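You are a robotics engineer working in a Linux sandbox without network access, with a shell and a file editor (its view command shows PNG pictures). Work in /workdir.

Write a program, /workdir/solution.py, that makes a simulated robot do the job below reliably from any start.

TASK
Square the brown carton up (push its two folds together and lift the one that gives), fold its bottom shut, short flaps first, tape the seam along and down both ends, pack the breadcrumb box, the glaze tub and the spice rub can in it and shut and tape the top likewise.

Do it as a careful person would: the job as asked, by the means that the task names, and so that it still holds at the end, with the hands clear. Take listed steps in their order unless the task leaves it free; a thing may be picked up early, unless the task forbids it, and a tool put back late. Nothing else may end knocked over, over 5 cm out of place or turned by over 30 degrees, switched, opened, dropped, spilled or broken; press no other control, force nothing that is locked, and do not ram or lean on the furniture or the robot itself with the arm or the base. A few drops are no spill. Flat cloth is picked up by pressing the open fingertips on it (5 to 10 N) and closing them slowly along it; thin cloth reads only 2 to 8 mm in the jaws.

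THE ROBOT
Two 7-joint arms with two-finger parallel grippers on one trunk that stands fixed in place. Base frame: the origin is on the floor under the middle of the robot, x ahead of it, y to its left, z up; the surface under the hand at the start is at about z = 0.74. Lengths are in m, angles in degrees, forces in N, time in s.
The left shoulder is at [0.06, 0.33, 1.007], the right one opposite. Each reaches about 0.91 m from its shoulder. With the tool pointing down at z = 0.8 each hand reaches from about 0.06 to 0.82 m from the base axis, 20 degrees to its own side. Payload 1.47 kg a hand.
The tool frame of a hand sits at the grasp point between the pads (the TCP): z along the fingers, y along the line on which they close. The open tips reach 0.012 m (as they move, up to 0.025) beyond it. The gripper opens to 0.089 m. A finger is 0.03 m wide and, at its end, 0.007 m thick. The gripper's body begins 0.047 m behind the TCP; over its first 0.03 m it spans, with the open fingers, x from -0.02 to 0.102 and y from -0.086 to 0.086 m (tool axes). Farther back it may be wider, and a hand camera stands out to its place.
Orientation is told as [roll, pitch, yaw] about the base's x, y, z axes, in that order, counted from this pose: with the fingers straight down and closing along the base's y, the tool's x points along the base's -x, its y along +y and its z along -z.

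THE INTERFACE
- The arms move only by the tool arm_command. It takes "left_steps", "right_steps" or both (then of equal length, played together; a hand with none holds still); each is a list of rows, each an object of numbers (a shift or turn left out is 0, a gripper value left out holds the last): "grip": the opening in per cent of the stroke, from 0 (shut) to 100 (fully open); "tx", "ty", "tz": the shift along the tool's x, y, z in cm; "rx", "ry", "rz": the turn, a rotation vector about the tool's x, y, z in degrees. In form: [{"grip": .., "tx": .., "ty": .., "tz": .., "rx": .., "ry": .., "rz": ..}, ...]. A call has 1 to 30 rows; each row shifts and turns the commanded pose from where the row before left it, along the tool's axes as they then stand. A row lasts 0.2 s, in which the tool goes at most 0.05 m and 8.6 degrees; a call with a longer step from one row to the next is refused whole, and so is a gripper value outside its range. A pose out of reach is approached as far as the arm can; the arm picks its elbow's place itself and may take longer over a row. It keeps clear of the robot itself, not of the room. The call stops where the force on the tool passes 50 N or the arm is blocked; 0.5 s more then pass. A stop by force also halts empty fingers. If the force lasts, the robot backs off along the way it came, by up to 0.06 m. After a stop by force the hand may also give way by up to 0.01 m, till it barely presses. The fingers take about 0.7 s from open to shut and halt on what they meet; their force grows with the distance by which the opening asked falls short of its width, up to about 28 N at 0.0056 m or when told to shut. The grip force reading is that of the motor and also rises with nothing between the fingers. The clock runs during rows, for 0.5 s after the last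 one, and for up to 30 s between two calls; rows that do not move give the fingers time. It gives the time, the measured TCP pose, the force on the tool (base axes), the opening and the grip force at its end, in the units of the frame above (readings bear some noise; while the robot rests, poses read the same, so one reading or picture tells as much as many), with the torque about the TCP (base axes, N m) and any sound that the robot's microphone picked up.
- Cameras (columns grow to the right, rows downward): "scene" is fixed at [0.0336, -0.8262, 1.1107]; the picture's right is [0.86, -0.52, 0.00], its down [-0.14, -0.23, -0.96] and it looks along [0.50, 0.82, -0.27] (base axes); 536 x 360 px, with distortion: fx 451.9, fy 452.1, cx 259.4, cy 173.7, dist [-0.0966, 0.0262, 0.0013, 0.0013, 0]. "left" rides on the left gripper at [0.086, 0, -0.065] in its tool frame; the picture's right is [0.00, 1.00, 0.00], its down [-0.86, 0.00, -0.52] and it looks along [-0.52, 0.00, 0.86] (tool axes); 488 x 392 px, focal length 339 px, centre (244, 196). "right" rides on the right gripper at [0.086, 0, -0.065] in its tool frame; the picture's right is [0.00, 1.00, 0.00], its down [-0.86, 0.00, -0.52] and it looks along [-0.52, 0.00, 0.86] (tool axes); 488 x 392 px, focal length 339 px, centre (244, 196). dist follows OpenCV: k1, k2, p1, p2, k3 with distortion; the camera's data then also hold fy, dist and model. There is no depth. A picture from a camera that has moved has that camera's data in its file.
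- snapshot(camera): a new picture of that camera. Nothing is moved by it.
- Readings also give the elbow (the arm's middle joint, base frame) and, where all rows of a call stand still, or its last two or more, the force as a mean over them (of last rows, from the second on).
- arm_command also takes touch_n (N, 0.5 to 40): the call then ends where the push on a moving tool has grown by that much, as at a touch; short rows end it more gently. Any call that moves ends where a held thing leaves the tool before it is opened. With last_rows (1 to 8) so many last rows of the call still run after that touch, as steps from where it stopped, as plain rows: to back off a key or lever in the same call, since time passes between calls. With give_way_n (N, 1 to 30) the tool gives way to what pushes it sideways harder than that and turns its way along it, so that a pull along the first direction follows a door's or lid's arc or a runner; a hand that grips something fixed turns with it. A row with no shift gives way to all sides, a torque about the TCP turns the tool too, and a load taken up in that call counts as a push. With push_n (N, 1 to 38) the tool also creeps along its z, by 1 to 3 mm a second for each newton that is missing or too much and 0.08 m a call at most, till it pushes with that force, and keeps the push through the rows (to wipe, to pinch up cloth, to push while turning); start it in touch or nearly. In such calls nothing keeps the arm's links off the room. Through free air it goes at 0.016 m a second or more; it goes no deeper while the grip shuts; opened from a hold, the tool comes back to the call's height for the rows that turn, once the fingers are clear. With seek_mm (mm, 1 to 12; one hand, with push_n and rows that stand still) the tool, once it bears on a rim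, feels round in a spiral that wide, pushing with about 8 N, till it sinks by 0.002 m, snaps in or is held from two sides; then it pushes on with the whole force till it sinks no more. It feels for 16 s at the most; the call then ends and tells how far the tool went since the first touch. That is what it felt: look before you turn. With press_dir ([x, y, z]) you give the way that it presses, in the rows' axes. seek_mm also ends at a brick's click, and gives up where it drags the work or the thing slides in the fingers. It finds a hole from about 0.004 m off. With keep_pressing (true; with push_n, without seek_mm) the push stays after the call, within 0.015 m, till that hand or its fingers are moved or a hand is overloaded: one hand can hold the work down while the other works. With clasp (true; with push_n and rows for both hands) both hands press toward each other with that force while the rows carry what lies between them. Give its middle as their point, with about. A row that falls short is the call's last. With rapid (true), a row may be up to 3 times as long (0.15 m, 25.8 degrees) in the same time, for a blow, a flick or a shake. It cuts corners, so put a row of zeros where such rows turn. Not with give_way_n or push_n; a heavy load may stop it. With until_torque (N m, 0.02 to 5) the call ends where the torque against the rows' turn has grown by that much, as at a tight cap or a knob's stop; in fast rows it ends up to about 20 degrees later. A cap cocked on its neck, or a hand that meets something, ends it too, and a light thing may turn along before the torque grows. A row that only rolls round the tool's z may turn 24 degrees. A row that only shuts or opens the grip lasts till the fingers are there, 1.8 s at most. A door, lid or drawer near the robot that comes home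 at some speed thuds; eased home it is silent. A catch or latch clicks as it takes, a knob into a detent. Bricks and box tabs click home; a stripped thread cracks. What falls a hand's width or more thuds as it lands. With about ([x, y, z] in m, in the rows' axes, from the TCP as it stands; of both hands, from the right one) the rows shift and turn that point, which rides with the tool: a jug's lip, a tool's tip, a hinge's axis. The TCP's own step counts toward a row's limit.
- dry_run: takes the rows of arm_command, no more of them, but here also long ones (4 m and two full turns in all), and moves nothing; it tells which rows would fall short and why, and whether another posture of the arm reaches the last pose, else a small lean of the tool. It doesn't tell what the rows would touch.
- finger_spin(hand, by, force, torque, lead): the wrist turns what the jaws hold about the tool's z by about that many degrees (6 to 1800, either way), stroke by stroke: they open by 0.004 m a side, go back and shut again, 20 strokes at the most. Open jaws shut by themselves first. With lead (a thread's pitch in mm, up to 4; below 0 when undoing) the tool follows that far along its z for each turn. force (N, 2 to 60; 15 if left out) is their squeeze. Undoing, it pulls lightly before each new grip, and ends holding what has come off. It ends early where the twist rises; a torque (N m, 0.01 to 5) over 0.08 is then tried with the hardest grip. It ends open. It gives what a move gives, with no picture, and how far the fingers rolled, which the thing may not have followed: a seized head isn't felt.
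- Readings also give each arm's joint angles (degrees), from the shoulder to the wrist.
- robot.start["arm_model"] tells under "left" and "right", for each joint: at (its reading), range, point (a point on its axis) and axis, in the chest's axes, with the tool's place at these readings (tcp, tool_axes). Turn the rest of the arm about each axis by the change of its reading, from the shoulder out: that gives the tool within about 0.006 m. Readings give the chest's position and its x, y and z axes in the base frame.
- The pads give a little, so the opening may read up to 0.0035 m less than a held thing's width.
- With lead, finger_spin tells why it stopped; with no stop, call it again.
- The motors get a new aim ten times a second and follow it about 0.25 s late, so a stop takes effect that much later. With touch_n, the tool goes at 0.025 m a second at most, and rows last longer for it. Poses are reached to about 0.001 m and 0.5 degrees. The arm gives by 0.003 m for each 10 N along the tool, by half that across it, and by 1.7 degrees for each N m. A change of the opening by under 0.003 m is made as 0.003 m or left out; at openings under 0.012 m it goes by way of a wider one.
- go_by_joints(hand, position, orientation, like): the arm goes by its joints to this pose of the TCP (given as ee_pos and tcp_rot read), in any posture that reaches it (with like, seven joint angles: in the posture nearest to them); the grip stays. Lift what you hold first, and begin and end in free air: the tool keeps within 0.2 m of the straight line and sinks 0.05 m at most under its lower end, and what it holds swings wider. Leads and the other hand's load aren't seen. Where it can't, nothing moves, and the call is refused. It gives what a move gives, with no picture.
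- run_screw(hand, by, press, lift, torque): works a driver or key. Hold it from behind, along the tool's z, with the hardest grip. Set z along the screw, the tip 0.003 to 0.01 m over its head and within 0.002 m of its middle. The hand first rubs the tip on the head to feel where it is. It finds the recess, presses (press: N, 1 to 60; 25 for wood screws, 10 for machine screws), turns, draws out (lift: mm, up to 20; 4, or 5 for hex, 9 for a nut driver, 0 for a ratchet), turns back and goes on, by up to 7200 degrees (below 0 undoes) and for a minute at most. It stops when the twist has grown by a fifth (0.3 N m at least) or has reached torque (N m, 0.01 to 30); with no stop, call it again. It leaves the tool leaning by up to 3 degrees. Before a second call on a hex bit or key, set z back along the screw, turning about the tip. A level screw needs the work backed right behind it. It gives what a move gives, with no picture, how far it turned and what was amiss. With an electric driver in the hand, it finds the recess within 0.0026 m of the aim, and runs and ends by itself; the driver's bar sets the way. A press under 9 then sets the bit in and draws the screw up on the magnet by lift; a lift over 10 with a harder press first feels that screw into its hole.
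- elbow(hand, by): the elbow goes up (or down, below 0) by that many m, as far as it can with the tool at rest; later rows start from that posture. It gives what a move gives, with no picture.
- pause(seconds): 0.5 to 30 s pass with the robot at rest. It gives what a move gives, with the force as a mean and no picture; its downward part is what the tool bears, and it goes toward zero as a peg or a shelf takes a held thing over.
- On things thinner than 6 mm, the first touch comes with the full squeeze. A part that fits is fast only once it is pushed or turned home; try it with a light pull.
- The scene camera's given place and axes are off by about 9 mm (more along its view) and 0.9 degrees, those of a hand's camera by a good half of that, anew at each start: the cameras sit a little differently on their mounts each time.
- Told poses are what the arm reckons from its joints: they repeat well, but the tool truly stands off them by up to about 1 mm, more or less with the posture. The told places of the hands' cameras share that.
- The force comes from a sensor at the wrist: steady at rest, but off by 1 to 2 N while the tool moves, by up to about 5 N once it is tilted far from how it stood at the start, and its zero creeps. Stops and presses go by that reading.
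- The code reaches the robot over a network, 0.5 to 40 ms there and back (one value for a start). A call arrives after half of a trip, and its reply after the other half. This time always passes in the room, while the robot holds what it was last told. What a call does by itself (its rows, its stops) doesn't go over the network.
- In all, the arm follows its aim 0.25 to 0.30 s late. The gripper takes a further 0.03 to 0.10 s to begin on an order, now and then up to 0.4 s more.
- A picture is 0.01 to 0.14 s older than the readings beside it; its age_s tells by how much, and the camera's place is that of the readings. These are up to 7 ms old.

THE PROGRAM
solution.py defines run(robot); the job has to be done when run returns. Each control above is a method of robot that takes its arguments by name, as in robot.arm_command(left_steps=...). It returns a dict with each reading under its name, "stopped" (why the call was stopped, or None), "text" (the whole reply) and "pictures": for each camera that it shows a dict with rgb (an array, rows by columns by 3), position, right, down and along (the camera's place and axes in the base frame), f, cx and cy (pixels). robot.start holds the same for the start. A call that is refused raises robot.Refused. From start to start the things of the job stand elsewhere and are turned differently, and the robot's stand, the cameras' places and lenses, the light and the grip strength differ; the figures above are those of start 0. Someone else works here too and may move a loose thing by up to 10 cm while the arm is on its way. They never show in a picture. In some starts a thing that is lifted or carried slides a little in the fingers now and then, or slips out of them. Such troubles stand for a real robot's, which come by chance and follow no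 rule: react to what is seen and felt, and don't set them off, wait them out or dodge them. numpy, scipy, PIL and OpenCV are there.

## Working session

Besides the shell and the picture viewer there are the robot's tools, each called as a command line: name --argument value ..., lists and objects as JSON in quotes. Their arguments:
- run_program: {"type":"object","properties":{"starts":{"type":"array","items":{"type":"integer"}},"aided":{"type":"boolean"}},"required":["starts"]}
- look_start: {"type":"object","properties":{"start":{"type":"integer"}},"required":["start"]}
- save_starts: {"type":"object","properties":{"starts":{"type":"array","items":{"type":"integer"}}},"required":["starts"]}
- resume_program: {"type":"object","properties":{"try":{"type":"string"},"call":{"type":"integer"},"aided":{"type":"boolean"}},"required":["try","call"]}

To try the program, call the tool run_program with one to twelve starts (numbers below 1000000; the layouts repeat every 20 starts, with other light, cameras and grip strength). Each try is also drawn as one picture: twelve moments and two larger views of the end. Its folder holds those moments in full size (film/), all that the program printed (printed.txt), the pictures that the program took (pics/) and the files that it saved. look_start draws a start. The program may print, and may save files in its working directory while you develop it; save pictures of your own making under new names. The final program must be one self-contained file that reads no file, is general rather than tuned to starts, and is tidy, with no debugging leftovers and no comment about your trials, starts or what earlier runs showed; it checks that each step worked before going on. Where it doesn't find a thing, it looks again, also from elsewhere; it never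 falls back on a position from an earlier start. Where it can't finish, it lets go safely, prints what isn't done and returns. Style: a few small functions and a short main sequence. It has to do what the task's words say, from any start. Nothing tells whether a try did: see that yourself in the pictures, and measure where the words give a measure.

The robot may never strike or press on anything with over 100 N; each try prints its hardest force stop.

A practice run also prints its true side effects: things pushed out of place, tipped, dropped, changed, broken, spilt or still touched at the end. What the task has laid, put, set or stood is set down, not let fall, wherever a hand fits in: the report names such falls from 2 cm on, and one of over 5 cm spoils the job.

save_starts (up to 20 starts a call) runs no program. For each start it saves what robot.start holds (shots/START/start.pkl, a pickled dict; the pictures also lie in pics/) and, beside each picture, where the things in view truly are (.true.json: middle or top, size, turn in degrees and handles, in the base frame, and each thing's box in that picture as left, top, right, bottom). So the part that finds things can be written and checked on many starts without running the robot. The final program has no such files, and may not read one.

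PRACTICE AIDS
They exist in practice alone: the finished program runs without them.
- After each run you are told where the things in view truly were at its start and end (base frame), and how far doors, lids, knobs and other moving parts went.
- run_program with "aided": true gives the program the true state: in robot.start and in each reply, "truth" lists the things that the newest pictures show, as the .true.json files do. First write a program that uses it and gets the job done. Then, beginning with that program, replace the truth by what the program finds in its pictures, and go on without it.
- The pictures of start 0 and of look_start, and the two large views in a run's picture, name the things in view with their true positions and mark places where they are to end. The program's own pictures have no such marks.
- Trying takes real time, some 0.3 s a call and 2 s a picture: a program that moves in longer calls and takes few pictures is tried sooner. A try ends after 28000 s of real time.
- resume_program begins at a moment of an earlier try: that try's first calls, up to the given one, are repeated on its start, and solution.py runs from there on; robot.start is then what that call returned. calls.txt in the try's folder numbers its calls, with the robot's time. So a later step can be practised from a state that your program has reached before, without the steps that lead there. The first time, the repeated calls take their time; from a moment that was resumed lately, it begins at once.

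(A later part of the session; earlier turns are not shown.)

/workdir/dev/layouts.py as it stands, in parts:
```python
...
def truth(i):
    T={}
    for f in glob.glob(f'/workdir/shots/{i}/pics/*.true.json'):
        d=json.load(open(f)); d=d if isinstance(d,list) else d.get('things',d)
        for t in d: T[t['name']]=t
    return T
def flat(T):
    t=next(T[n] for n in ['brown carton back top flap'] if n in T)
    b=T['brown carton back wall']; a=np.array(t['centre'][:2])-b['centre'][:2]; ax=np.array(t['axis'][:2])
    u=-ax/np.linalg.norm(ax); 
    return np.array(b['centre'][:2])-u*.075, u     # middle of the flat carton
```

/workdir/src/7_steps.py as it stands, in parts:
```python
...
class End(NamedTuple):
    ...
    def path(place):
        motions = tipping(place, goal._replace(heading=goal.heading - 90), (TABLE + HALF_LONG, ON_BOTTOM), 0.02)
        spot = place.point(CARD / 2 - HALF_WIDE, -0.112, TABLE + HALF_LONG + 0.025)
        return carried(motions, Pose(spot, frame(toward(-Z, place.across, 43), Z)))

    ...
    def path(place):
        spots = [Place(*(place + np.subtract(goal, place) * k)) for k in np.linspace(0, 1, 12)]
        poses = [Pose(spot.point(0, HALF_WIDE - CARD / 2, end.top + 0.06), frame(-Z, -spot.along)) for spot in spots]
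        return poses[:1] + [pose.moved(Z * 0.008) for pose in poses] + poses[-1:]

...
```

```bash
cd /workdir; cat dev/fake.py dev/mk.sh dev/scanlib.py dev/layouts.py dev/t_survey.py; ls runs; ls shots/0 shots/0/pics; cat shots/0/pics/*scene.true.json
```

```text
"""kinematic stand-in for the robot: checks code and postures over the 20 layouts"""
import warnings; warnings.simplefilter('ignore')
import sys,pickle,glob,time,traceback
sys.path.insert(0,'/workdir/dev')
from layouts import truth,flat
for f in sorted(glob.glob('/workdir/src/*.py')): exec(compile(open(f).read(),f,'exec'))
import os; VERB=os.environ.get('V'); LIM=float(os.environ.get('LIM',4)); STEPS=eval(os.environ.get('STEPS','range(99)'))
GUNS={0:(.45,-.43,10),2:(.40,-.46,10),4:(.53,-.40,10),6:(.54,-.44,10),8:(.42,-.42,20),10:(.42,-.4,10),11:(.47,-.42,36),16:(.47,-.40,10),17:(.55,-.40,10),18:(.5,-.45,20),19:(.55,-.36,10)}
class Fake:
    class Refused(Exception): pass
    def __init__(s,i):
        s.start=pickle.load(open(f'/workdir/shots/{i}/start.pkl','rb')); s.A={h:Arm(s.start,h) for h in HANDS}
        s.q={h:np.array(s.start[h+'_joint angles']) for h in HANDS}; s.P={h:s.A[h].forward(s.q[h])[0] for h in HANDS}; s.t=0; s.why={}; s.worst={h:0 for h in HANDS}; s.g=dict(left=.089,right=.089)
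        s.start=dict(s.start,**s.reply())
    def reply(s):
        r=dict(t=s.t,stopped=None,text='heard: rip')
        for h in HANDS:
            r[h+'_ee_pos']=s.P[h].p; r[h+'_tcp_rot']=Rotation.from_matrix(s.P[h].R@TOOL_DOWN).as_euler('xyz',degrees=True)
            r[h+'_joint angles']=s.q[h]; r[h+'_wrist_force']=s.P[h].p*0+np.random.randn(3)*30; r[h+'_grip_width']=s.g[h]
        return r
    def arm_command(s,**k):
        for h in HANDS:
            for r in k.get(h+'_steps',[]):
                d=vec(r['tx'],r['ty'],r['tz'])/100; w=vec(r['rx'],r['ry'],r['rz']); assert np.linalg.norm(d)<=.05 and np.linalg.norm(w)<=8.6
                P=s.P[h]; s.P[h]=Pose(P.p+P.R@d,P.R@Rotation.from_rotvec(w,degrees=True).as_matrix())
                q=s.A[h].solve(s.P[h],s.q[h],20)
                if q is None: raise Trouble(f'{h} out of reach at {s.P[h].p.round(3)} q={s.q[h].round()}')
                s.q[h]=q; s.see(h,'rows')
        s.t+=.5+.2*max(len(k.get(h+'_steps',[])) for h in HANDS); return s.reply()
    def see(s,h,how):
        A=s.A[h]; q=s.q[h]; w=A.strain(q)
        if w>s.worst[h]:
            _,pts,ax=A.forward(q); s.worst[h]=w
            fn=[f.name+':'+str(f.lineno) for f in traceback.extract_stack() if 'src/' in f.filename]
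            s.why[h]=f"{how} {'>'.join(fn[:4])} p={s.P[h].p.round(2)} q={q.round().astype(int)} elbow y={pts[3][1]:.2f} z={pts[3][2]:.2f} out={(pts[3]+.1*ax[3])[1]:.3f}"
    def go_by_joints(s,hand,position,orientation,like):
        s.t+=1+np.abs(s.q[hand]-like).max()/60; s.q[hand]=np.array(like); s.P[hand]=s.A[hand].forward(s.q[hand])[0]; s.see(hand,'joints'); return s.reply()
def setup(i):
    T=truth(i); R=Fake(i); S=Scene(Hands(R)); c,u=flat(T)
    tp=lambda n:Place(*T[n]['centre'][:2],T[n]['yaw'])
    P={'carton':Place(*c,np.degrees(np.arctan2(u[1],u[0]))),'tape gun':tp('red tape gun') if 'red tape gun' in T else Place(*GUNS[i]),**{g.name:tp(g.name) for g in GOODS}}
    L=tp('carton leaflet') if 'carton leaflet' in T else {11:Place(.74,-.1,-110),13:Place(.78,-.1,-90),15:Place(.81,-.1,-90),17:Place(.82,-.1,-90),18:Place(.73,-.1,-95)}[i]
    f=L.point(0,-.0965); a=L.along[0]/L.along[1]
    def survey(s): s.views_from(OUTLOOKS); s.places=P; s.leaflet=vec(a,f[0]-a*f[1])
    JOB[0]=('survey',survey); return R,S
Scene.view=lambda s,h:None
Scene.identify=lambda s,v,shapes:shapes[0]
best_fit=lambda v,shapes,starts:(1,shapes[0],starts[0])
Hands.take=lambda s,*a:None
Hands.press=lambda s,h,d,*a:s.shift(h,d*.01)
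def one(i):
    R,S=setup(i); o=f'{i:2d}'
    for n,(name,step,*args) in enumerate(JOB):
        R.worst={h:0 for h in HANDS}
        for _ in range(6):
            try: step(S,*args); break
            except Missed: continue
            except Trouble as e: o+=f'\n     [{name}: {e}]'; R.q={h:np.array(R.start[h+'_joint angles']) for h in HANDS}; R.P={h:R.A[h].forward(R.q[h])[0] for h in HANDS}; S.hands.aim=dict(R.P); S.hands.reading=R.reply(); break
        w=max(R.worst.values())
        h=HANDS[R.worst["right"]==w]
        if w>LIM: o+=f'\n   {n}{h[0]} {w:.0f} {R.why[h]}' if VERB else f' {n}{h[0].upper()}:{w:.0f}'
        if n==0: o+=' S=%.2f %.2f F=%.2f %.2f W=%.2f %.2f %.0f'%(*S.squaring_spot()[:2],*S.folding_spot()[:2],*S.taping_spot())
    return o+f' t={R.t:.0f}'
if __name__=='__main__':
    from multiprocessing import Pool
    for r in Pool(2).imap(one,[int(a) for a in sys.argv[1:]] or range(20)): print(r,flush=True)
#!/bin/bash
cd /workdir; cat "$@" > solution.py; python3 -c "import ast;ast.parse(open('solution.py').read())"
import pickle,time,sys,warnings,glob; warnings.simplefilter('ignore')
from multiprocessing import Pool
for f in sorted(glob.glob('/workdir/src/*.py')): exec(open(f).read())
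s=pickle.load(open('/workdir/shots/0/start.pkl','rb')); A={h:Arm(s,h) for h in HANDS}
A['left'].swing_strain=A['right'].swing_strain=lambda a,b:0
def best(h,path,hov=1.):
    up=lambda p:p.at_height(max(hov,p.p[2])); path=[aside(h,path[0]),up(path[0])]+path+[up(path[-1]),aside(h,path[-1])]
    r=A[h].postures(path,vec(0,-20,0,120,0,60,0)); return r[0] if r else (np.inf,None)
def cost(*a): return best(*a)[0]
def work(cx,cy): return Place(cx,cy,196-110*(cx-.44)+120*(cy+.11)-360)
SPOTS=[(cx,cy) for cx in (.385,.46,.52) for cy in (-.08,-.14)]
def row(a): return f'{a}: '+' '.join('%5.1f'%globals()[a[0]](cx,cy,*a[1:]) for cx,cy in SPOTS)
def table(jobs):
    for r in Pool(2).imap(row,jobs): print(r,flush=True)
import json,glob,pickle,numpy as np
def truth(i):
    T={}
    for f in glob.glob(f'/workdir/shots/{i}/pics/*.true.json'):
        d=json.load(open(f)); d=d if isinstance(d,list) else d.get('things',d)
        for t in d: T[t['name']]=t
    return T
def flat(T):
    t=next(T[n] for n in ['brown carton back top flap'] if n in T)
    b=T['brown carton back wall']; a=np.array(t['centre'][:2])-b['centre'][:2]; ax=np.array(t['axis'][:2])
    u=-ax/np.linalg.norm(ax); 
    return np.array(b['centre'][:2])-u*.075, u     # middle of the flat carton

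import pickle
from PIL import Image
def eye_pose(eye, target, up):
    along = unit(target - eye); down = -unit(up - along * (up @ along))
    mount = np.column_stack([Y, unit(vec(-0.8566, 0, -0.516)), unit(vec(-0.516, 0, 0.8566))])
    return tool_at(eye, np.column_stack([np.cross(down, along), down, along]) @ mount.T, vec(0.086, 0, -0.065))
SURVEY = {"left": [((0.45, 0.12, 1.25), (0.62, -0.05), -80), ((0.42, 0.16, 1.25), (0.46, 0.14), 0), ((0.45, 0.22, 1.2), (0.58, -0.08), 60)],
          "right": [((0.45, -0.26, 1.25), (0.62, -0.15), 80), ((0.42, -0.30, 1.25), (0.46, -0.28), 0), ((0.45, -0.36, 1.2), (0.58, -0.1), -60)]}
def run(robot):
    H = Hands(robot); out = [(h, robot.start['pictures'][h]) for h in HANDS]; T = {t['name']: t for t in robot.start['truth']}
    def snap(h):
        r = robot.snapshot(camera=h); out.append((h, r['pictures'][h])); T.update({t['name']: t for t in r['truth']})
        poses.append(H.pose(h))
    poses = [H.pose(h) for h in HANDS]
    H.withdraw()
    for h in HANDS:
        for eye, target, up in SURVEY[h]:
            P = eye_pose(vec(*eye), vec(*target, TABLE), toward(X, Y, up))
            H.swing(h, [P]); print(h, P.p.round(3), H.joints(h), H.reading['t']); snap(h)
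        H.withdraw()
    pickle.dump((out, [tuple(p) for p in poses], T), open('survey.pkl', 'wb'))
    if abs(T['brown carton']['centre'][0] - .43) < .002 and abs(T['brown carton']['yaw'] + 90) < .5:
        out.clear(); poses.clear()
        H.swing('right', [Pose(vec(.45, -.25, 1.1), frame(-Z, Y))])
        H.swing('left', [eye_pose(vec(.45, .03, 1.25), vec(.45, -.25, 1.13), Z)])
        for g in (0, 62, 100):
            H.grip('right', g); snap('left'); poses.append(H.pose('right')); print(H.width('right'))
        pickle.dump((out, [tuple(p) for p in poses]), open('profile.pkl', 'wb'))
002_start5
003_start5
004_start5
005_start5
006_start5
007_start5
008_start5
009_start5
010_start5
011_start5
012_start5
013_start5
014_start5
015_start5
016_start5
017_start5
018_start5
019_start5
020_start5
021_start5
022_start5
023_start5
024_start5
025_start5
026_start5
027_start5
028_start0
028_start1
028_start11
028_start12
028_start15
028_start5
shots/0:
pics
start.pkl

shots/0/pics:
000_left.json
000_left.png
000_left.true.json
000_right.json
000_right.png
000_right.true.json
000_scene.json
000_scene.png
000_scene.true.json
{"time_s": 0.0, "things": [{"name": "brown carton", "centre": [0.364, -0.026, 0.742], "size": [0.21, 0.101, 0.004], "yaw": -80.0, "tilt": 0, "foot_top_z": [0.74, 0.743]}, {"name": "breadcrumb box", "centre": [0.248, 0.148, 0.76], "size": [0.095, 0.052, 0.04], "yaw": 167.0, "tilt": 0, "foot_top_z": [0.74, 0.78], "box": [87, 198, 132, 227]}, {"name": "brown carton inside", "top": [0.32, -0.034, 0.818], "size": [0.198, 0.138], "yaw": -80.0}, {"name": "glaze tub", "centre": [0.482, 0.167, 0.761], "size": [0.054, 0.054, 0.043], "yaw": 135.0, "tilt": 0, "foot_top_z": [0.74, 0.783], "box": [189, 182, 211, 204]}, {"name": "spice rub can", "centre": [0.387, 0.211,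 0.758], "size": [0.052, 0.052, 0.036], "yaw": 71.0, "tilt": 0, "foot_top_z": [0.74, 0.776], "box": [147, 186, 169, 206]}, {"name": "brown carton back top flap", "centre": [0.477, -0.159, 0.751], "handles": [[0.506, -0.154, 0.751]], "moves": "turns", "axis": [-0.17, 0.99, 0.0], "pivot": [0.439, -0.165, 0.751], "now": 0.0, "shut_open": [90.0, 0.0], "box": [223, 223, 321, 266]}, {"name": "brown carton back wall", "centre": [0.389, -0.174, 0.751], "moves": "turns", "axis": [-0.99, -0.17, 0.0], "pivot": [0.407, -0.277, 0.749], "now": 178.0, "shut_open": [90.0, 0.0], "box": [178, 230, 294, 287]}, {"name": "brown carton right top flap", "centre": [0.478, -0.189, 0.744], "handles": [[0.508, -0.184, 0.744]], "moves": "turns", "axis": [0.17, -0.98, 0.03], "pivot": [0.441, -0.196, 0.744], "now": -0.0, "shut_open": [90.0, 0.0], "box": [292, 256, 319, 269]}, {"name": "brown carton right wall", "centre": [0.395, -0.204, 0.744], "moves": "turns", "axis": [-0.99, -0.17, 0.0], "pivot": [0.382, -0.13, 0.743], "now": 2.0, "shut_open": [90.0, 0.0], "box": [249, 269, 292, 288]}, {"name": "brown carton left top flap", "centre": [0.443, 0.018, 0.748], "handles": [[0.472, 0.023, 0.748]], "moves": "turns", "axis": [-0.17, 0.98, -0.03], "pivot": [0.405, 0.012, 0.748], "now": 0.0, "shut_open": [90.0, 0.0], "box": [181, 207, 246, 231]}, {"name": "brown carton front top flap", "centre": [0.452, -0.011, 0.742], "handles": [[0.481, -0.006, 0.742]], "moves": "turns", "axis": [0.17, -0.99, 0.0], "pivot": [0.414, -0.018, 0.742], "now": 0.0, "shut_open": [90.0, 0.0]}, {"name": "brown carton back bottom flap", "centre": [0.302, -0.189, 0.751], "handles": [[0.278, -0.227, 0.751]], "moves": "turns", "axis": [0.17, -0.99, 0.0], "pivot": [0.34, -0.182, 0.751], "now": 0.0, "shut_open": [90.0, 0.0], "box": [143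, 245, 247, 303]}, {"name": "brown carton left wall", "centre": [0.359, 0.004, 0.748], "moves": "turns", "axis": [-0.99, -0.17, 0.0], "pivot": [0.372, -0.07, 0.749], "now": 2.0, "shut_open": [90.0, 0.0], "box": [143, 215, 218, 244]}, {"name": "brown carton right bottom flap", "centre": [0.311, -0.218, 0.744], "handles": [[0.277, -0.199, 0.744]], "moves": "turns", "axis": [-0.17, 0.98, -0.03], "pivot": [0.348, -0.211, 0.744], "now": -0.0, "shut_open": [90.0, 0.0], "box": [162, 272, 249, 305]}, {"name": "carton leaflet", "centre": [0.703, -0.194, 0.873], "size": [0.42, 0.193, 0.265], "yaw": -90.0, "tilt": 0, "foot_top_z": [0.74, 1.005], "box": [273, 96, 485, 282]}, {"name": "brown carton front bottom flap", "centre": [0.277, -0.041, 0.742], "handles": [[0.241, -0.013, 0.742]], "moves": "turns", "axis": [-0.17, 0.99, 0.0], "pivot": [0.314, -0.035, 0.742], "now": 0.0, "shut_open": [90.0, 0.0], "box": [109, 235, 174, 273]}]}
```

```bash
cd /workdir; ls runs/027_start5 runs/028_start0; head -30 runs/028_start0/calls.txt | cut -c1-200; tail -5 runs/027_start5/calls.txt | cut -c1-300; cat dev/lib0.py | head -80; cat dev/last.sh dev/sheet.py
```

```text
runs/027_start5:
away2.pkl
away2.png
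calls.txt
edge.pkl
edge.png
edge2.pkl
edge2.png
film
film.png
h.pkl
h.png
h3.pkl
h3.png
pics
printed.txt
solution.py
t.pkl
t.png
v0.pkl
v0.png
v1.pkl
v1.png
v2.pkl
v2.png
w-0.03.pkl
w-0.03.png
w-0.045.pkl
w-0.045.png
w-0.06.pkl
w-0.06.png

runs/028_start0:
calls.txt
film
film.png
pics
printed.txt
solution.py
survey.pkl
1 1.6 s arm_command
2 3.6 s go_by_joints
3 3.6 s snapshot
4 6.6 s go_by_joints
5 6.6 s snapshot
6 8.7 s go_by_joints
7 8.7 s snapshot
8 10.5 s go_by_joints
9 10.5 s snapshot
10 13.1 s go_by_joints
11 13.1 s snapshot
12 15.1 s go_by_joints
13 15.1 s snapshot
234 343.5 s arm_command
235 343.5 s snapshot
236 349.6 s go_by_joints
237 350.4 s arm_command
238 350.4 s snapshot
import numpy as np, cv2, json, pickle
from scipy.spatial.transform import Rotation as Rot, Slerp
from PIL import Image
np.set_printoptions(precision=4, suppress=True, linewidth=200)
R0 = np.diag([-1., 1., -1.])
X, Y, Z = np.eye(3)
def V(*a): return np.array(a, float)
def unit(v): return np.asarray(v, float) / np.linalg.norm(v)
def rot(axis, deg): return Rot.from_rotvec(unit(axis) * np.radians(deg)).as_matrix()
def from_rpy(r): return Rot.from_euler('xyz', r, degrees=True).as_matrix() @ R0
def to_rpy(R): return Rot.from_matrix(R @ R0.T).as_euler('xyz', degrees=True)
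def frame(z, x):
    z = unit(z); x = unit(x - z * np.dot(x, z))
    return np.column_stack([x, np.cross(z, x), z])
def look_at(eye, target, up):
    """tool pose so that the hand camera sits at eye and looks at target; `up` ~ picture's up"""
    a = unit(target - eye); d = unit(-(up - a * np.dot(up, a))); r = np.cross(d, a)
    C = np.column_stack([r, d, a])
    Ct = np.column_stack([V(0, 1, 0), unit(V(-.8566, 0, -.516)), unit(V(-.516, 0, .8566))])
    R = C @ Ct.T
    return eye - R @ V(.086, 0, -.065), R

class Abort(Exception): pass
def run(robot):
    try: main(Bot(robot))
    except Abort as e: print('ABORT', e)
class Bot:
    def __init__(s, robot):
        s.r = robot; s.last = robot.start; s.truth = {}; s.n = 0
        s.cmd = {}
        s.take(robot.start); s.sync()
        s.kin = {h: Kin({'arm_model': ARM, 'chest position': [0, 0, 1.007]}, h) for h in ('left', 'right')}
    def take(s, rep):
        if 'left_ee_pos' in rep: s.last = rep
        for t in rep.get('truth', []) or []:
            s.truth[t['name']] = t
        if rep.get('truth'): s.fresh = {t['name']: t for t in rep['truth']}
        return rep
    def pose(s, h): return np.array(s.last[h + '_ee_pos']), from_rpy(s.last[h + '_tcp_rot'])
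    def force(s, h): return np.array(s.last[h + '_wrist_force'])
    def sync(s, h=None):
        for k in ([h] if h else ['left', 'right']): s.cmd[k] = s.pose(k)
    def show(s, tag=''):
        o = f"[{tag}] t={s.last['t']:.1f} stop={s.last.get('stopped')}"
        for h in ('left', 'right'):
            o += f"\n   {h[0]} p={V(*s.last[h+'_ee_pos'])} r={s.last[h+'_tcp_rot']} F={s.last[h+'_wrist_force']} T={s.last[h+'_wrist_torque']} w={s.last[h+'_grip_width']} gf={s.last[h+'_grip_force']} q={s.last[h+'_joint angles']}"
        print(o)
    def snap(s, cam, name=None):
        rep = s.r.snapshot(camera=cam); s.take(rep)
        p = rep['pictures'][cam]
        if name: Image.fromarray(p['rgb']).save(name + '.png'); pickle.dump(p, open(name + '.pkl', 'wb'))
        return p
    def rows(s, h, poses):
        p, R = s.cmd[h]; out = []
        for q, Q, g in poses:
            d = R.T @ (q - p) * 100; w = Rot.from_matrix(R.T @ Q).as_rotvec(degrees=True)
            row = dict(tx=d[0], ty=d[1], tz=d[2], rx=w[0], ry=w[1], rz=w[2])
            if g is not None: row['grip'] = g
            out.append({k: float(v) for k, v in row.items()}); p, R = q, Q
        return out
    def play(s, left=None, right=None, **kw):
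        """left/right: lists of (p,R,grip), one for a row"""
        n = max(len(left or []), len(right or []))
        paths = {h: list(P) + [P[-1]] * (n - len(P)) for h, P in (('left', left), ('right', right)) if P}
        for i in range(0, n, 30):
            args = {h + '_steps': s.rows(h, P[i:i + 30]) for h, P in paths.items()}
            rep = s.take(s.r.arm_command(**args, **kw))
            for h, P in paths.items(): s.cmd[h] = P[i:i + 30][-1][:2]
            notes = [l for l in rep['text'].split('\n') if not l.startswith(('t:', 'left_', 'right_', 'chest', 'stops so', 'left joints allow', 'right joints allow', 'stopped'))]
            if notes: print('   NOTE', notes)
            if rep['stopped']:
                s.sync()
                if 'held thing left' in rep['stopped'] and kw.get('touch_n') is None:
                    print('   (let go)'); return s.play(**{h: s.via(h, [P[-1]]) for h, P in paths.items()})
                if 'as much as was asked' not in rep['stopped']:
                    s.show('STOP'); s.snap('scene', 'stop'); raise Abort(rep['stopped'])
                break
            for h in paths:
                p, R = s.pose(h)
                if np.linalg.norm(p - s.cmd[h][0]) > .012 or Rot.from_matrix(R.T @ s.cmd[h][1]).magnitude() > .1:
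#!/bin/bash
cd /workdir/runs; d=$(ls -d */ | tail -1); echo $d; cat ${d}printed.txt | cut -c1-${1:-230}
import sys
from PIL import Image, ImageDraw
# sheet.py out cols scale files...
out,cols,sc=sys.argv[1],int(sys.argv[2]),float(sys.argv[3]); fs=sys.argv[4:]
ims=[Image.open(f).convert('RGB') for f in fs]
w=int(max(i.width for i in ims)*sc); h=int(max(i.height for i in ims)*sc)
W=Image.new('RGB',(w*cols,h*((len(ims)+cols-1)//cols)))
for k,(i,f) in enumerate(zip(ims,fs)):
    i=i.resize((int(i.width*sc),int(i.height*sc)),Image.LANCZOS)
    d=ImageDraw.Draw(i); t=f.split('/')[-1][:-4]; d.rectangle([0,0,6*len(t)+4,12],fill=(0,0,0)); d.text((2,0),t,fill=(255,255,0))
    W.paste(i,((k%cols)*w,(k//cols)*h))
W.save(out)
```

```bash
cd /workdir; python3 - <<'E'
import sys; sys.path.insert(0,'dev')
from layouts import *
import pickle
for i in range(20):
    T=truth(i); s=pickle.load(open(f'shots/{i}/start.pkl','rb'))
    c,u=flat(T)
    g=lambda n:(('%.2f %.2f %4.0f'%(*T[n]['centre'][:2],T[n]['yaw'])) if n in T else '      ?       ')
    print(i,'flat %.2f %.2f %4.0f'%(*c,np.degrees(np.arctan2(u[1],u[0]))),'| box',g('breadcrumb box'),'| tub',g('glaze tub')[:10],'| can',g('spice rub can')[:10],'| gun',g('red tape gun'),'| leaf',g('carton leaflet'),'| L',np.round(s['left_ee_pos'],2),'R',np.round(s['right_ee_pos'],2))
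E
```

```text
0 flat 0.38 -0.10  -80 | box 0.25 0.15  167 | tub 0.48 0.17  | can 0.39 0.21  | gun       ?        | leaf 0.70 -0.19  -90 | L [0.42 0.2  1.02] R [ 0.44 -0.14  1.06]
1 flat 0.48 -0.14  -72 | box 0.47 0.09   10 | tub 0.63 0.36  | can 0.36 0.25  | gun 0.51 -0.40   22 | leaf 0.72 -0.03  -75 | L [0.39 0.25 1.08] R [ 0.45 -0.12  1.04]
2 flat 0.33 -0.16  -79 | box 0.27 0.13 -114 | tub 0.44 0.13  | can 0.43 0.24  | gun       ?        | leaf 0.69 -0.06  -84 | L [0.48 0.23 0.98] R [ 0.41 -0.21  1.08]
3 flat 0.44 -0.15  -77 | box 0.41 0.24  -94 | tub 0.40 0.09  | can 0.60 0.10  | gun 0.51 -0.46   -8 | leaf 0.80 -0.12  -82 | L [0.41 0.22 1.05] R [ 0.61 -0.26  1.  ]
4 flat 0.41 -0.03  -96 | box 0.52 0.40  174 | tub 0.53 0.20  | can 0.38 0.39  | gun       ?        | leaf 0.80 -0.09  -91 | L [0.47 0.44 0.97] R [ 0.46 -0.01  1.04]
5 flat 0.43 -0.15  -90 | box 0.39 0.12 -124 | tub 0.49 0.09  | can 0.60 0.22  | gun 0.46 -0.48   10 | leaf 0.73 -0.15  -90 | L [0.42 0.19 1.08] R [ 0.6  -0.25  0.99]
6 flat 0.50 -0.13  -78 | box 0.47 0.24   -7 | tub 0.36 0.10  | can 0.57 0.25  | gun       ?        | leaf 0.76 -0.15  -89 | L [0.47 0.21 0.97] R [ 0.44 -0.13  1.06]
7 flat 0.37 -0.12  -86 | box 0.49 0.18   96 | tub 0.32 0.25  | can 0.44 0.33  | gun 0.41 -0.43   10 | leaf 0.68 -0.10  -90 | L [0.45 0.35 0.98] R [ 0.48 -0.1   0.98]
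8 flat 0.39 -0.10  -68 | box 0.50 0.17  166 | tub 0.51 0.29  | can 0.38 0.24  | gun       ?        | leaf 0.72 -0.01  -91 | L [0.45 0.33 1.05] R [ 0.45 -0.1   1.02]
9 flat 0.38 -0.18 -103 | box 0.36 0.12 -106 | tub 0.51 0.12  | can 0.34 0.24  | gun 0.52 -0.47   10 | leaf 0.78 -0.11 -106 | L [0.51 0.26 1.01] R [ 0.43 -0.18  1.02]
10 flat 0.39 -0.09  -94 | box 0.27 0.25 -168 | tub 0.41 0.37  | can 0.55 0.33  | gun       ?        | leaf 0.68 -0.05  -90 | L [0.46 0.44 1.02] R [ 0.46 -0.02  1.06]
11 flat 0.42 -0.10 -124 | box 0.32 0.18    2 | tub 0.53 0.21  | can 0.64 0.27  | gun       ?        | leaf       ?        | L [0.41 0.22 1.04] R [ 0.44 -0.13  1.  ]
12 flat 0.54 -0.15 -109 | box 0.47 0.11 -171 | tub 0.45 0.20  | can 0.67 0.19  | gun 0.56 -0.48   10 | leaf 0.83 -0.15  -90 | L [0.43 0.18 1.02] R [ 0.44 -0.15  1.01]
13 flat 0.49 -0.19  -84 | box 0.42 0.08   53 | tub 0.57 0.11  | can 0.49 0.22  | gun 0.58 -0.45   -1 | leaf       ?        | L [0.44 0.16 1.  ] R [ 0.41 -0.21  1.07]
14 flat 0.43 -0.09 -121 | box 0.60 0.26 -118 | tub 0.45 0.16  | can 0.28 0.26  | gun 0.40 -0.41   27 | leaf 0.74 -0.08 -102 | L [0.38 0.27 1.07] R [ 0.55 -0.09  0.98]
15 flat 0.54 -0.08  -89 | box 0.34 0.10  179 | tub 0.39 0.20  | can 0.56 0.23  | gun 0.45 -0.36    8 | leaf       ?        | L [0.41 0.22 1.03] R [ 0.45 -0.09  1.02]
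16 flat 0.49 -0.08  -88 | box 0.51 0.21  -34 | tub 0.30 0.21  | can 0.32 0.09  | gun       ?        | leaf 0.73 -0.11  -85 | L [0.4  0.23 1.06] R [ 0.43 -0.16  1.06]
17 flat 0.48 -0.08  -80 | box 0.51 0.35  175 | tub 0.70 0.24  | can 0.58 0.17  | gun       ?        | leaf       ?        | L [0.36 0.28 1.08] R [ 0.45 -0.11  1.02]
18 flat 0.43 -0.14 -105 | box 0.31 0.14  -82 | tub 0.44 0.14  | can 0.36 0.24  | gun       ?        | leaf       ?        | L [0.41 0.21 1.06] R [ 0.43 -0.16  1.02]
19 flat 0.55 -0.01  -82 | box 0.54 0.36 -170 | tub 0.37 0.25  | can 0.49 0.27  | gun       ?        | leaf 0.78 0.04  -84 | L [0.42 0.39 1.04] R [ 0.49 -0.01  1.06]
```

run_program --starts '[0,2,6,11]' --aided true

```text
start 0: the program ran to its end; ended at 60 s after 43 calls; force stops 0; side effects: none; picture: runs/029_start0/film.png
truly, at the start (base frame, m): brown carton middle [0.364, -0.026, 0.742], turned -80.0 degrees; breadcrumb box middle [0.248, 0.148, 0.76], turned 167.0 degrees; brown carton inside top [0.32, -0.034, 0.818], turned -80.0 degrees; glaze tub middle [0.482, 0.167, 0.761], turned 135.0 degrees; spice rub can middle [0.387, 0.211, 0.758], turned 71.0 degrees; brown carton back top flap middle [0.477, -0.159, 0.751], turned to 0.0 degrees (shut 90.0, open 0.0); brown carton back wall middle [0.389, -0.174, 0.751], turned to 178.0 degrees (shut 90.0, open 0.0); brown carton right top flap middle [0.478, -0.189, 0.744], turned to -0.0 degrees (shut 90.0, open 0.0); brown carton right wall middle [0.395, -0.204, 0.744], turned to 2.0 degrees (shut 90.0, open 0.0); brown carton left top flap middle [0.443, 0.018, 0.748], turned to 0.0 degrees (shut 90.0, open 0.0); brown carton front top flap middle [0.452, -0.011, 0.742], turned to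 0.0 degrees (shut 90.0, open 0.0); brown carton back bottom flap middle [0.302, -0.189, 0.751], turned to 0.0 degrees (shut 90.0, open 0.0); brown carton left wall middle [0.359, 0.004, 0.748], turned to 2.0 degrees (shut 90.0, open 0.0); brown carton right bottom flap middle [0.311, -0.218, 0.744], turned to -0.0 degrees (shut 90.0, open 0.0); carton leaflet middle [0.703, -0.194, 0.873], turned -90.0 degrees; brown carton front bottom flap middle [0.277, -0.041, 0.742], turned to 0.0 degrees (shut 90.0, open 0.0)
truly, at the end (base frame, m): breadcrumb box middle [0.248, 0.148, 0.76], turned 167.0 degrees; brown carton inside top [0.329, -0.021, 0.818], turned -84.0 degrees; glaze tub middle [0.482, 0.167, 0.761], turned 135.0 degrees; spice rub can middle [0.387, 0.211, 0.758], turned 71.0 degrees; brown carton back bottom flap middle [0.301, -0.175, 0.76], turned to 0.0 degrees (shut 90.0, open 0.0); brown carton left top flap middle [0.454, 0.023, 0.753], turned to 0.1 degrees (shut 90.0, open 0.0); brown carton left wall middle [0.37, 0.014, 0.753], turned to 5.4 degrees (shut 90.0, open 0.0); brown carton back wall middle [0.39, -0.165, 0.76], turned to 174.6 degrees (shut 90.0, open 0.0); brown carton right bottom flap middle [0.309, -0.205, 0.749], turned to -0.0 degrees (shut 90.0, open 0.0); brown carton right wall middle [0.393, -0.195, 0.749], turned to 5.4 degrees (shut 90.0, open 0.0); brown carton front top flap middle [0.461, -0.007, 0.742], turned to 0.3 degrees (shut 90.0, open 0.0); brown carton left bottom flap middle [0.285, 0.004, 0.753], turned to 0.1 degrees (shut 90.0, open 0.0)
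truly, parts that move: brown carton back top flap turns from 90 (shut) to 0 (open) degrees: 0 at the start, 0 to 0 on the way, -0 at the end; brown carton back wall turns from 90 (shut) to 0 (open) degrees: 178 at the start, 165.2 to 178 on the way, 174.6 at the end; brown carton right top flap turns from 90 (shut) to 0 (open) degrees: -0 at the start, -0 to -0 on the way, 0 at the end; brown carton right wall turns from 90 (shut) to 0 (open) degrees: 2 at the start, 2 to 14.8 on the way, 5.4 at the end; brown carton left top flap turns from 90 (shut) to 0 (open) degrees: 0 at the start, 0 to 0.1 on the way, 0.1 at the end; brown carton front top flap turns from 90 (shut) to 0 (open) degrees: 0 at the start, 0 to 0.3 on the way, 0.3 at the end; brown carton back bottom flap turns from 90 (shut) to 0 (open) degrees: 0 at the start, 0 to 0 on the way, 0 at the end; brown carton left wall turns from 90 (shut) to 0 (open) degrees: 2 at the start, 2 to 14.8 on the way, 5.4 at the end
!! 1 Missed('the carton did not open')

start 2: the program ran to its end; ended at 59 s after 45 calls; force stops 0; side effects: none; picture: runs/029_start2/film.png
truly, at the start (base frame, m): breadcrumb box middle [0.269, 0.131, 0.76], turned -114.0 degrees; brown carton inside top [0.274, -0.096, 0.818], turned -79.0 degrees; glaze tub middle [0.442, 0.134, 0.761], turned 12.0 degrees; spice rub can middle [0.429, 0.243, 0.758], turned -160.0 degrees; brown carton back top flap middle [0.433, -0.218, 0.751], turned to 0.0 degrees (shut 90.0, open 0.0); brown carton back wall middle [0.346, -0.235, 0.751], turned to 178.0 degrees (shut 90.0, open 0.0); brown carton right top flap middle [0.435, -0.249, 0.744], turned to -0.0 degrees (shut 90.0, open 0.0); brown carton right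 wall middle [0.352, -0.265, 0.744], turned to 2.0 degrees (shut 90.0, open 0.0); brown carton back bottom flap middle [0.259, -0.252, 0.751], turned to 0.0 degrees (shut 90.0, open 0.0); brown carton front top flap middle [0.405, -0.071, 0.742], turned to 0.0 degrees (shut 90.0, open 0.0); brown carton left top flap middle [0.395, -0.042, 0.748], turned to 0.0 degrees (shut 90.0, open 0.0); brown carton right bottom flap middle [0.268, -0.281, 0.744], turned to -0.0 degrees (shut 90.0, open 0.0); brown carton left wall middle [0.312, -0.058, 0.748], turned to 2.0 degrees (shut 90.0, open 0.0); carton leaflet middle [0.693, -0.057, 0.873], turned -84.0 degrees; brown carton front bottom flap middle [0.23, -0.105, 0.742], turned to 0.0 degrees (shut 90.0, open 0.0); brown carton left bottom flap middle [0.228, -0.075, 0.748], turned to 0.0 degrees (shut 90.0, open 0.0)
truly, at the end (base frame, m): breadcrumb box middle [0.269, 0.131, 0.76], turned -114.0 degrees; brown carton inside top [0.322, -0.077, 0.819], turned -81.0 degrees; glaze tub middle [0.442, 0.134, 0.761], turned 12.0 degrees; spice rub can middle [0.429, 0.243, 0.758], turned -160.0 degrees; brown carton back bottom flap middle [0.301, -0.23, 0.767], turned to -0.0 degrees (shut 90.0, open 0.0); brown carton back wall middle [0.388, -0.217, 0.767], turned to 171.9 degrees (shut 90.0, open 0.0); brown carton right bottom flap middle [0.309, -0.26, 0.752], turned to -0.0 degrees (shut 90.0, open 0.0); brown carton left top flap middle [0.445, -0.026, 0.756], turned to 0.1 degrees (shut 90.0, open 0.0); brown carton right wall middle [0.393, -0.247, 0.752], turned to 8.1 degrees (shut 90.0, open 0.0); brown carton left wall middle [0.361, -0.039, 0.756], turned to 8.1 degrees (shut 90.0, open 0.0); brown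 carton back top flap middle [0.476, -0.203, 0.767], turned to -0.0 degrees (shut 90.0, open 0.0); brown carton front top flap middle [0.453, -0.056, 0.742], turned to 0.5 degrees (shut 90.0, open 0.0); brown carton right top flap middle [0.477, -0.234, 0.752], turned to 0.0 degrees (shut 90.0, open 0.0)
truly, parts that move: brown carton back top flap turns from 90 (shut) to 0 (open) degrees: 0 at the start, 0 to 0 on the way, -0 at the end; brown carton back wall turns from 90 (shut) to 0 (open) degrees: 178 at the start, 163.8 to 178 on the way, 171.9 at the end; brown carton right top flap turns from 90 (shut) to 0 (open) degrees: -0 at the start, -0 to -0 on the way, 0 at the end; brown carton right wall turns from 90 (shut) to 0 (open) degrees: 2 at the start, 2 to 16.2 on the way, 8.1 at the end; brown carton back bottom flap turns from 90 (shut) to 0 (open) degrees: 0 at the start, 0 to 0 on the way, -0 at the end; brown carton front top flap turns from 90 (shut) to 0 (open) degrees: 0 at the start, 0 to 0.8 on the way, 0.5 at the end; brown carton left top flap turns from 90 (shut) to 0 (open) degrees: 0 at the start, 0 to 0.1 on the way, 0.1 at the end; brown carton right bottom flap turns from 90 (shut) to 0 (open) degrees: -0 at the start, -0 to -0 on the way, -0 at the end
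!! 1 Missed('the carton did not open')

start 6: the program ran to its end; ended at 94 s after 77 calls; force stops 0; side effects: none; picture: runs/029_start6/film.png
truly, at the start (base frame, m): brown carton middle [0.486, -0.054, 0.742], turned -78.0 degrees; breadcrumb box middle [0.473, 0.236, 0.76], turned -7.0 degrees; brown carton inside top [0.442, -0.064, 0.818], turned -78.0 degrees; glaze tub middle [0.356, 0.104, 0.761], turned -39.0 degrees; spice rub can middle [0.574, 0.254, 0.758], turned 149.0 degrees; brown carton back bottom flap middle [0.431, -0.22, 0.751], turned to 0.0 degrees (shut 90.0, open 0.0); brown carton back wall middle [0.518, -0.201, 0.751], turned to 178.0 degrees (shut 90.0, open 0.0); brown carton front bottom flap middle [0.399, -0.073, 0.742], turned to 0.0 degrees (shut 90.0, open 0.0); brown carton left bottom flap middle [0.397, -0.043, 0.748], turned to 0.0 degrees (shut 90.0, open 0.0); brown carton left top flap middle [0.562, -0.007, 0.748], turned to 0.0 degrees (shut 90.0, open 0.0); brown carton left wall middle [0.479, -0.025, 0.748], turned to 2.0 degrees (shut 90.0, open 0.0); brown carton right bottom flap middle [0.441, -0.248, 0.744], turned to -0.0 degrees (shut 90.0, open 0.0); brown carton back top flap middle [0.605, -0.182, 0.751], turned to 0.0 degrees (shut 90.0, open 0.0); brown carton front top flap middle [0.573, -0.035, 0.742], turned to 0.0 degrees (shut 90.0, open 0.0); brown carton right top flap middle [0.607, -0.212, 0.744], turned to -0.0 degrees (shut 90.0, open 0.0); carton leaflet middle [0.756, -0.155, 0.873], turned -89.0 degrees
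truly, at the end (base frame, m): breadcrumb box middle [0.473, 0.236, 0.76], turned -7.0 degrees; brown carton inside top [0.389, -0.037, 0.818], turned -80.0 degrees; glaze tub middle [0.356, 0.104, 0.761], turned -39.0 degrees; spice rub can middle [0.574, 0.254, 0.758], turned 149.0 degrees; brown carton back bottom flap middle [0.371, -0.191, 0.761], turned to 0.0 degrees (shut 90.0, open 0.0); brown carton left wall middle [0.428, 0.001, 0.753], turned to 5.8 degrees (shut 90.0, open 0.0); brown carton back wall middle [0.458, -0.176, 0.761], turned to 174.2 degrees (shut 90.0, open 0.0); brown carton right bottom flap middle [0.38, -0.221, 0.749], turned to 0.1 degrees (shut 90.0, open 0.0); brown carton left bottom flap middle [0.344, -0.013, 0.753], turned to 0.1 degrees (shut 90.0, open 0.0); brown carton left top flap middle [0.512, 0.015, 0.753], turned to 0.1 degrees (shut 90.0, open 0.0); brown carton right wall middle [0.463, -0.206, 0.749], turned to 5.8 degrees (shut 90.0, open 0.0); brown carton front bottom flap middle [0.345, -0.044, 0.742], turned to 0.4 degrees (shut 90.0, open 0.0); red tape gun middle [0.452, -0.415, 0.769], turned 18.0 degrees; brown carton front top flap middle [0.521, -0.014, 0.742], turned to -0.0 degrees (shut 90.0, open 0.0)
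truly, parts that move: brown carton back bottom flap turns from 90 (shut) to 0 (open) degrees: 0 at the start, 0 to 0 on the way, 0 at the end; brown carton back wall turns from 90 (shut) to 0 (open) degrees: 178 at the start, 163.8 to 178 on the way, 174.2 at the end; brown carton front bottom flap turns from 90 (shut) to 0 (open) degrees: 0 at the start, 0 to 0.9 on the way, 0.4 at the end; brown carton left bottom flap turns from 90 (shut) to 0 (open) degrees: 0 at the start, 0 to 0.1 on the way, 0.1 at the end; brown carton left top flap turns from 90 (shut) to 0 (open) degrees: 0 at the start, 0 to 0.1 on the way, 0.1 at the end; brown carton left wall turns from 90 (shut) to 0 (open) degrees: 2 at the start, 2 to 16.2 on the way, 5.8 at the end; brown carton right bottom flap turns from 90 (shut) to 0 (open) degrees: -0 at the start, -0 to 0.1 on the way, 0.1 at the end; brown carton back top flap turns from 90 (shut) to 0 (open) degrees: 0 at the start, -0.3 to 0 on the way, -0.3 at the end
!! 1 Missed('the carton did not open')

start 11: the program ran to its end; ended at 63 s after 47 calls; force stops 0; side effects: none; picture: runs/029_start11/film.png
truly, at the start (base frame, m): brown carton middle [0.467, -0.042, 0.742], turned -124.0 degrees; breadcrumb box middle [0.315, 0.184, 0.76], turned 2.0 degrees; brown carton inside top [0.43, -0.017, 0.818], turned -124.0 degrees; glaze tub middle [0.529, 0.207, 0.761], turned 138.0 degrees; spice rub can middle [0.636, 0.268, 0.758], turned 76.0 degrees; brown carton back wall middle [0.383, -0.166, 0.751], turned to 178.0 degrees (shut 90.0, open 0.0); brown carton back top flap middle [0.456, -0.216, 0.751], turned to 0.0 degrees (shut 90.0, open 0.0); brown carton right wall middle [0.365, -0.191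, 0.744], turned to 2.0 degrees (shut 90.0, open 0.0); brown carton right top flap middle [0.436, -0.239, 0.744], turned to -0.0 degrees (shut 90.0, open 0.0); brown carton front top flap middle [0.54, -0.092, 0.742], turned to 0.0 degrees (shut 90.0, open 0.0); brown carton left wall middle [0.484, -0.017, 0.748], turned to 2.0 degrees (shut 90.0, open 0.0); brown carton back bottom flap middle [0.309, -0.116, 0.751], turned to 0.0 degrees (shut 90.0, open 0.0); brown carton left top flap middle [0.554, -0.065, 0.748], turned to 0.0 degrees (shut 90.0, open 0.0); brown carton right bottom flap middle [0.295, -0.143, 0.744], turned to -0.0 degrees (shut 90.0, open 0.0); brown carton front bottom flap middle [0.394, 0.008, 0.742], turned to 0.0 degrees (shut 90.0, open 0.0); brown carton left bottom flap middle [0.414, 0.031, 0.748], turned to 0.0 degrees (shut 90.0, open 0.0)
truly, at the end (base frame, m): breadcrumb box middle [0.315, 0.184, 0.76], turned 2.0 degrees; brown carton inside top [0.429, -0.012, 0.818], turned -118.0 degrees; glaze tub middle [0.529, 0.207, 0.761], turned 138.0 degrees; spice rub can middle [0.636, 0.268, 0.758], turned 76.0 degrees; brown carton left bottom flap middle [0.408, 0.034, 0.753], turned to 0.1 degrees (shut 90.0, open 0.0); brown carton back wall middle [0.398, -0.165, 0.761], turned to 174.1 degrees (shut 90.0, open 0.0); brown carton left wall middle [0.483, -0.006, 0.753], turned to 5.9 degrees (shut 90.0, open 0.0); brown carton back top flap middle [0.477, -0.206, 0.761], turned to -0.0 degrees (shut 90.0, open 0.0); brown carton right wall middle [0.384, -0.192, 0.749], turned to 5.9 degrees (shut 90.0, open 0.0); brown carton front bottom flap middle [0.39, 0.009, 0.742], turned to 0.1 degrees (shut 90.0, open 0.0); brown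 carton right top flap middle [0.459, -0.232, 0.749], turned to 0.0 degrees (shut 90.0, open 0.0); brown carton back bottom flap middle [0.32, -0.123, 0.761], turned to 0.0 degrees (shut 90.0, open 0.0); brown carton right bottom flap middle [0.309, -0.152, 0.749], turned to -0.0 degrees (shut 90.0, open 0.0)
truly, parts that move: brown carton back wall turns from 90 (shut) to 0 (open) degrees: 178 at the start, 164.1 to 178 on the way, 174.1 at the end; brown carton back top flap turns from 90 (shut) to 0 (open) degrees: 0 at the start, 0 to 0 on the way, -0 at the end; brown carton right wall turns from 90 (shut) to 0 (open) degrees: 2 at the start, 2 to 15.9 on the way, 5.9 at the end; brown carton right top flap turns from 90 (shut) to 0 (open) degrees: -0 at the start, -0 to -0 on the way, 0 at the end; brown carton front top flap turns from 90 (shut) to 0 (open) degrees: 0 at the start, 0 to 0 on the way, -0 at the end; brown carton left wall turns from 90 (shut) to 0 (open) degrees: 2 at the start, 2 to 15.9 on the way, 5.9 at the end; brown carton back bottom flap turns from 90 (shut) to 0 (open) degrees: 0 at the start, 0 to 0 on the way, 0 at the end; brown carton left top flap turns from 90 (shut) to 0 (open) degrees: 0 at the start, 0 to 0.1 on the way, 0.1 at the end
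!! 1 Missed('the carton did not open')
```

```bash
cd /workdir/runs/029_start0; cut -c1-330 log.txt | sed -n '14,200p'; ls pics | tail -20 | tr '\n' ' '
```

```text
13 snap right
   FIT#1 wrapped>survey>identify>best_fit carton[0/1] 0.99 [  0.374  -0.101 -79.93 ] from [  0.45  -0.1  -90.  ] (8 views 0.3s) TRUE  mid=[ 0.377 -0.1    0.746] yaw=-80.0 tilt=0 bb=0 bt=0 bW=178 ft=0 lt=0 lW=2 rb=-0 rt=-0 rW=2
   FIT#2 wrapped>survey>identify>best_fit tape gun[0/1] 0.32 [  0.54   -0.49  -43.139] from [ 0.5 -0.4  0. ] (8 views 0.2s) TRUE [0.405, -0.457, 0.769] yaw=36.0 tilt=0
   FIT#3 wrapped>survey>identify>best_fit tape gun[0/1] 0.95 [ 0.405 -0.456 35.846] from [  0.434   0.189 -45.   ] (8 views 0.4s) TRUE [0.405, -0.457, 0.769] yaw=36.0 tilt=0
   FIT#4 wrapped>survey>identify>best_fit breadcrumb box[0/1] 0.21 [0.355 0.225 8.647] from [0.45 0.2  0.  ] (8 views 0.2s) TRUE [0.248, 0.148, 0.76] yaw=167.0 tilt=0
   FIT#5 wrapped>survey>identify>best_fit breadcrumb box[0/1] 0.94 [  0.242   0.148 -13.676] from [ 0.386  0.225 30.   ] (8 views 0.8s) TRUE [0.248, 0.148, 0.76] yaw=167.0 tilt=0
   FIT#6 wrapped>survey>identify>best_fit glaze tub[0/1] 0.98 [0.479 0.168 0.   ] from [0.45 0.2  0.  ] (8 views 0.3s) TRUE [0.482, 0.167, 0.761] yaw=135.0 tilt=0
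   FIT#7 wrapped>survey>identify>best_fit spice rub can[0/1] -0.00 [0.494 0.231 0.   ] from [0.45 0.2  0.  ] (8 views 0.3s) TRUE [0.387, 0.211, 0.758] yaw=71.0 tilt=0
   FIT#8 wrapped>survey>identify>best_fit spice rub can[0/1] 0.98 [ 0.384  0.212 -7.5  ] from [ 0.383  0.212 -7.5  ] (8 views 0.5s) TRUE [0.387, 0.211, 0.758] yaw=71.0 tilt=0
==== 1 square the carton (after call 13)
14 23.4 wrapped>square>approach>ready hand=left |L [0.42 0.091 1.08 ] F[-0.5 -0.3 -0.3] w88.9 q[0 -11 30 108  6 81 39] |R [0.45 -0.282 1.126] F[0.1 0. 0. ] w88.9
15 26.1 wrapped>square>approach>ready hand=right |L [0.42 0.091 1.08 ] F[-0.1 0.  0.1] w88.9 |R [0.42 -0.292 1.08 ] F[-0.1 -0.1 -0.1] w88.9 q[-46 -32 39 120 19 86 -23]
16 27.9 wrapped>square>approach>ready left=6 right=6 |L [0.339 0.092 0.861] F[0.1 0. -0.1] w0.0 |R [0.408 -0.292 0.86 ] F[-0.1 0.5 0.3] w0.0
17 snap scene  mid=[ 0.377 -0.1    0.746] yaw=-80.0 tilt=0 bb=0 bt=0 bW=178 fb=0 lb=0 lt=0 lW=2 rb=-0 rt=-0 rW=2
18 snap left
19 snap right
   FIT#9 wrapped>square>approach>best_fit carton[0/1] 0.98 [  0.374  -0.1   -81.077] from [  0.374  -0.101 -79.93 ] (2 views 0.1s) TRUE  mid=[ 0.377 -0.1    0.746] yaw=-80.0 tilt=0 bb=0 bt=0 bW=178 fb=0 lb=0 lt=0 lW=2 rb=-0 rt=-0 rW=2
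20 28.8 wrapped>square>approach left=1 right=1 |L [0.344 0.093 0.86 ] F[-0.2 -0.1 -0.1] w0.0 |R [0.405 -0.292 0.86 ] F[-0.1 0.  0.1] w0.0
21 30.8 wrapped>square left=7 right=7 |L [0.344 0.093 0.766] F[-0.2 0.  0. ] w0.0 |R [0.404 -0.291 0.766] F[-0.3 0.2 0.6] w0.0
22 snap scene  mid=[ 0.377 -0.1    0.746] yaw=-80.0 tilt=0 bb=0 bW=178 fb=0 ft=0 lb=0 lt=0 lW=2 rb=-0 rt=-0 rW=2
23 31.8 wrapped>square left=2 right=2 |L [0.344 0.088 0.766] F[-0.1 0.2 0. ] w0.0 |R [0.403 -0.286 0.766] F[-0.2 -0.1 -0.1] w0.0
24 32.7 wrapped>square left=1 right=1 |L [0.344 0.088 0.766] F[-0.2 2.3 0.6] w0.0 |R [0.403 -0.286 0.766] F[0.1 -2.  0. ] w0.0
25 33.5 wrapped>square left=1 right=1 |L [0.344 0.088 0.766] F[-0.6 3.9 1. ] w0.0 |R [0.403 -0.286 0.766] F[0.6 -4. -0.4] w0.0
26 34.2 wrapped>square left=1 right=1 |L [0.344 0.088 0.766] F[-1.1 6.3 1.9] w0.0 |R [0.403 -0.286 0.766] F[0.6 -5.5 -0.3] w0.0
27 40.8 wrapped>square left=30 right=30 |L [0.369 0.043 0.866] F[0. 0.1 0.2] w0.0 |R [0.392 -0.248 0.886] F[0. 0. 0.] w0.0
28 snap scene  mid=[ 0.381 -0.089  0.763] yaw=-84.0 tilt=0 bb=0 bt=-0 bW=165 fb=0 ft=0 lb=0 lt=0 lW=15 rb=-0 rt=0 rW=15
29 47.4 wrapped>square left=30 right=30 |L [0.38 0.005 0.775] F[0. 0.5 0.9] w0.0 |R [0.38 -0.21  0.912] F[-0.1 0. -0.3] w0.0
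30 snap scene  mid=[ 0.382 -0.091  0.75 ] yaw=-84.0 tilt=0 bb=0 bt=-0 bW=175 fb=0 ft=0 lb=0 lt=0 lW=5 rb=-0 rt=0 rW=5
31 50.2 wrapped>square left=11 right=11 |L [0.379 0.03 0.78 ] F[-0.1 0.  0.1] w0.0 |R [0.381 -0.24  0.91 ] F[0. 0.3 0.1] w0.0
32 snap scene  mid=[ 0.382 -0.091  0.751] yaw=-84.0 tilt=0 bb=0 bt=-0 bW=175 fb=0 ft=0 lb=0 lt=0 lW=5 rb=-0 rt=0 rW=5
33 51.4 wrapped>square left=3 right=3 |L [0.38 0.051 0.78 ] F[0.2 -0.1 0. ] w0.0 |R [0.38 -0.26 0.91] F[-0.1 0.1 -0.1] w0.0
34 53.6 wrapped>square>find>views_from left=8 right=8 |L [0.42 0.049 1.079] F[-0.5 0.2 0.4] w0.0 |R [0.421 -0.281 1.08 ] F[0.  0.1 -0.3] w0.0
35 snap scene  mid=[ 0.382 -0.091  0.751] yaw=-84.0 tilt=0 bb=0 bt=-0 bW=175 ft=0 lb=0 lt=0 lW=5 rb=-0 rt=0 rW=5
36 55.5 wrapped>square>find>views_from hand=left |L [0.329 0.022 1.177] F[0.3 0. -0.6] w0.0 q[-24 -44 52 104 19 87 89] |R [0.421 -0.281 1.079] F[0.1 0.2 -0.1] w0.0
37 snap left
38 57.0 wrapped>square>find>views_from left=4 |L [0.42 0.029 1.178] F[-0.1 0.3 0.3] w0.0 |R [0.421 -0.28  1.08 ] F[0.2 -0.1 0. ] w0.0
39 snap scene  mid=[ 0.382 -0.09   0.751] bb=0 bt=-0 bW=175 fb=0 ft=0 lt=0 lW=5 rb=-0 rt=0 rW=5
40 59.3 wrapped>square>find>views_from hand=right |L [0.42 0.03 1.177] F[-0.1 0. -0.1] w0.0 |R [0.329 -0.242 1.177] F[0.1 0.2 -0.2] w0.0 q[-27 -60 25 127 19 87 56]
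41 snap right
   FIT#10 wrapped>square>find>identify carton[1/2] 0.98 [  0.379  -0.091 -83.376] from [  0.38  -0.11 -90.  ] (2 views 0.4s) TRUE  mid=[ 0.382 -0.09   0.751] bb=0 bW=175 ft=0 lb=0 lt=0 lW=5 rb=-0 rW=5
!!!! Missed('the carton did not open') 
42 snap scene  mid=[ 0.382 -0.09   0.751] bb=0 bW=175 ft=0 lb=0 lt=0 lW=5 rb=-0 rW=5
43 snap scene  mid=[ 0.382 -0.09   0.751] bb=0 bW=175 ft=0 lb=0 lt=0 lW=5 rb=-0 rW=5
025_scene.json 025_scene.png 032_scene.json 032_scene.png 035_scene.json 035_scene.png 037_scene.json 037_scene.png 040_scene.json 040_scene.png 042_left.json 042_left.png 044_scene.json 044_scene.png 046_right.json 046_right.png 047_scene.json 047_scene.png 048_scene.json 048_scene.png 
```

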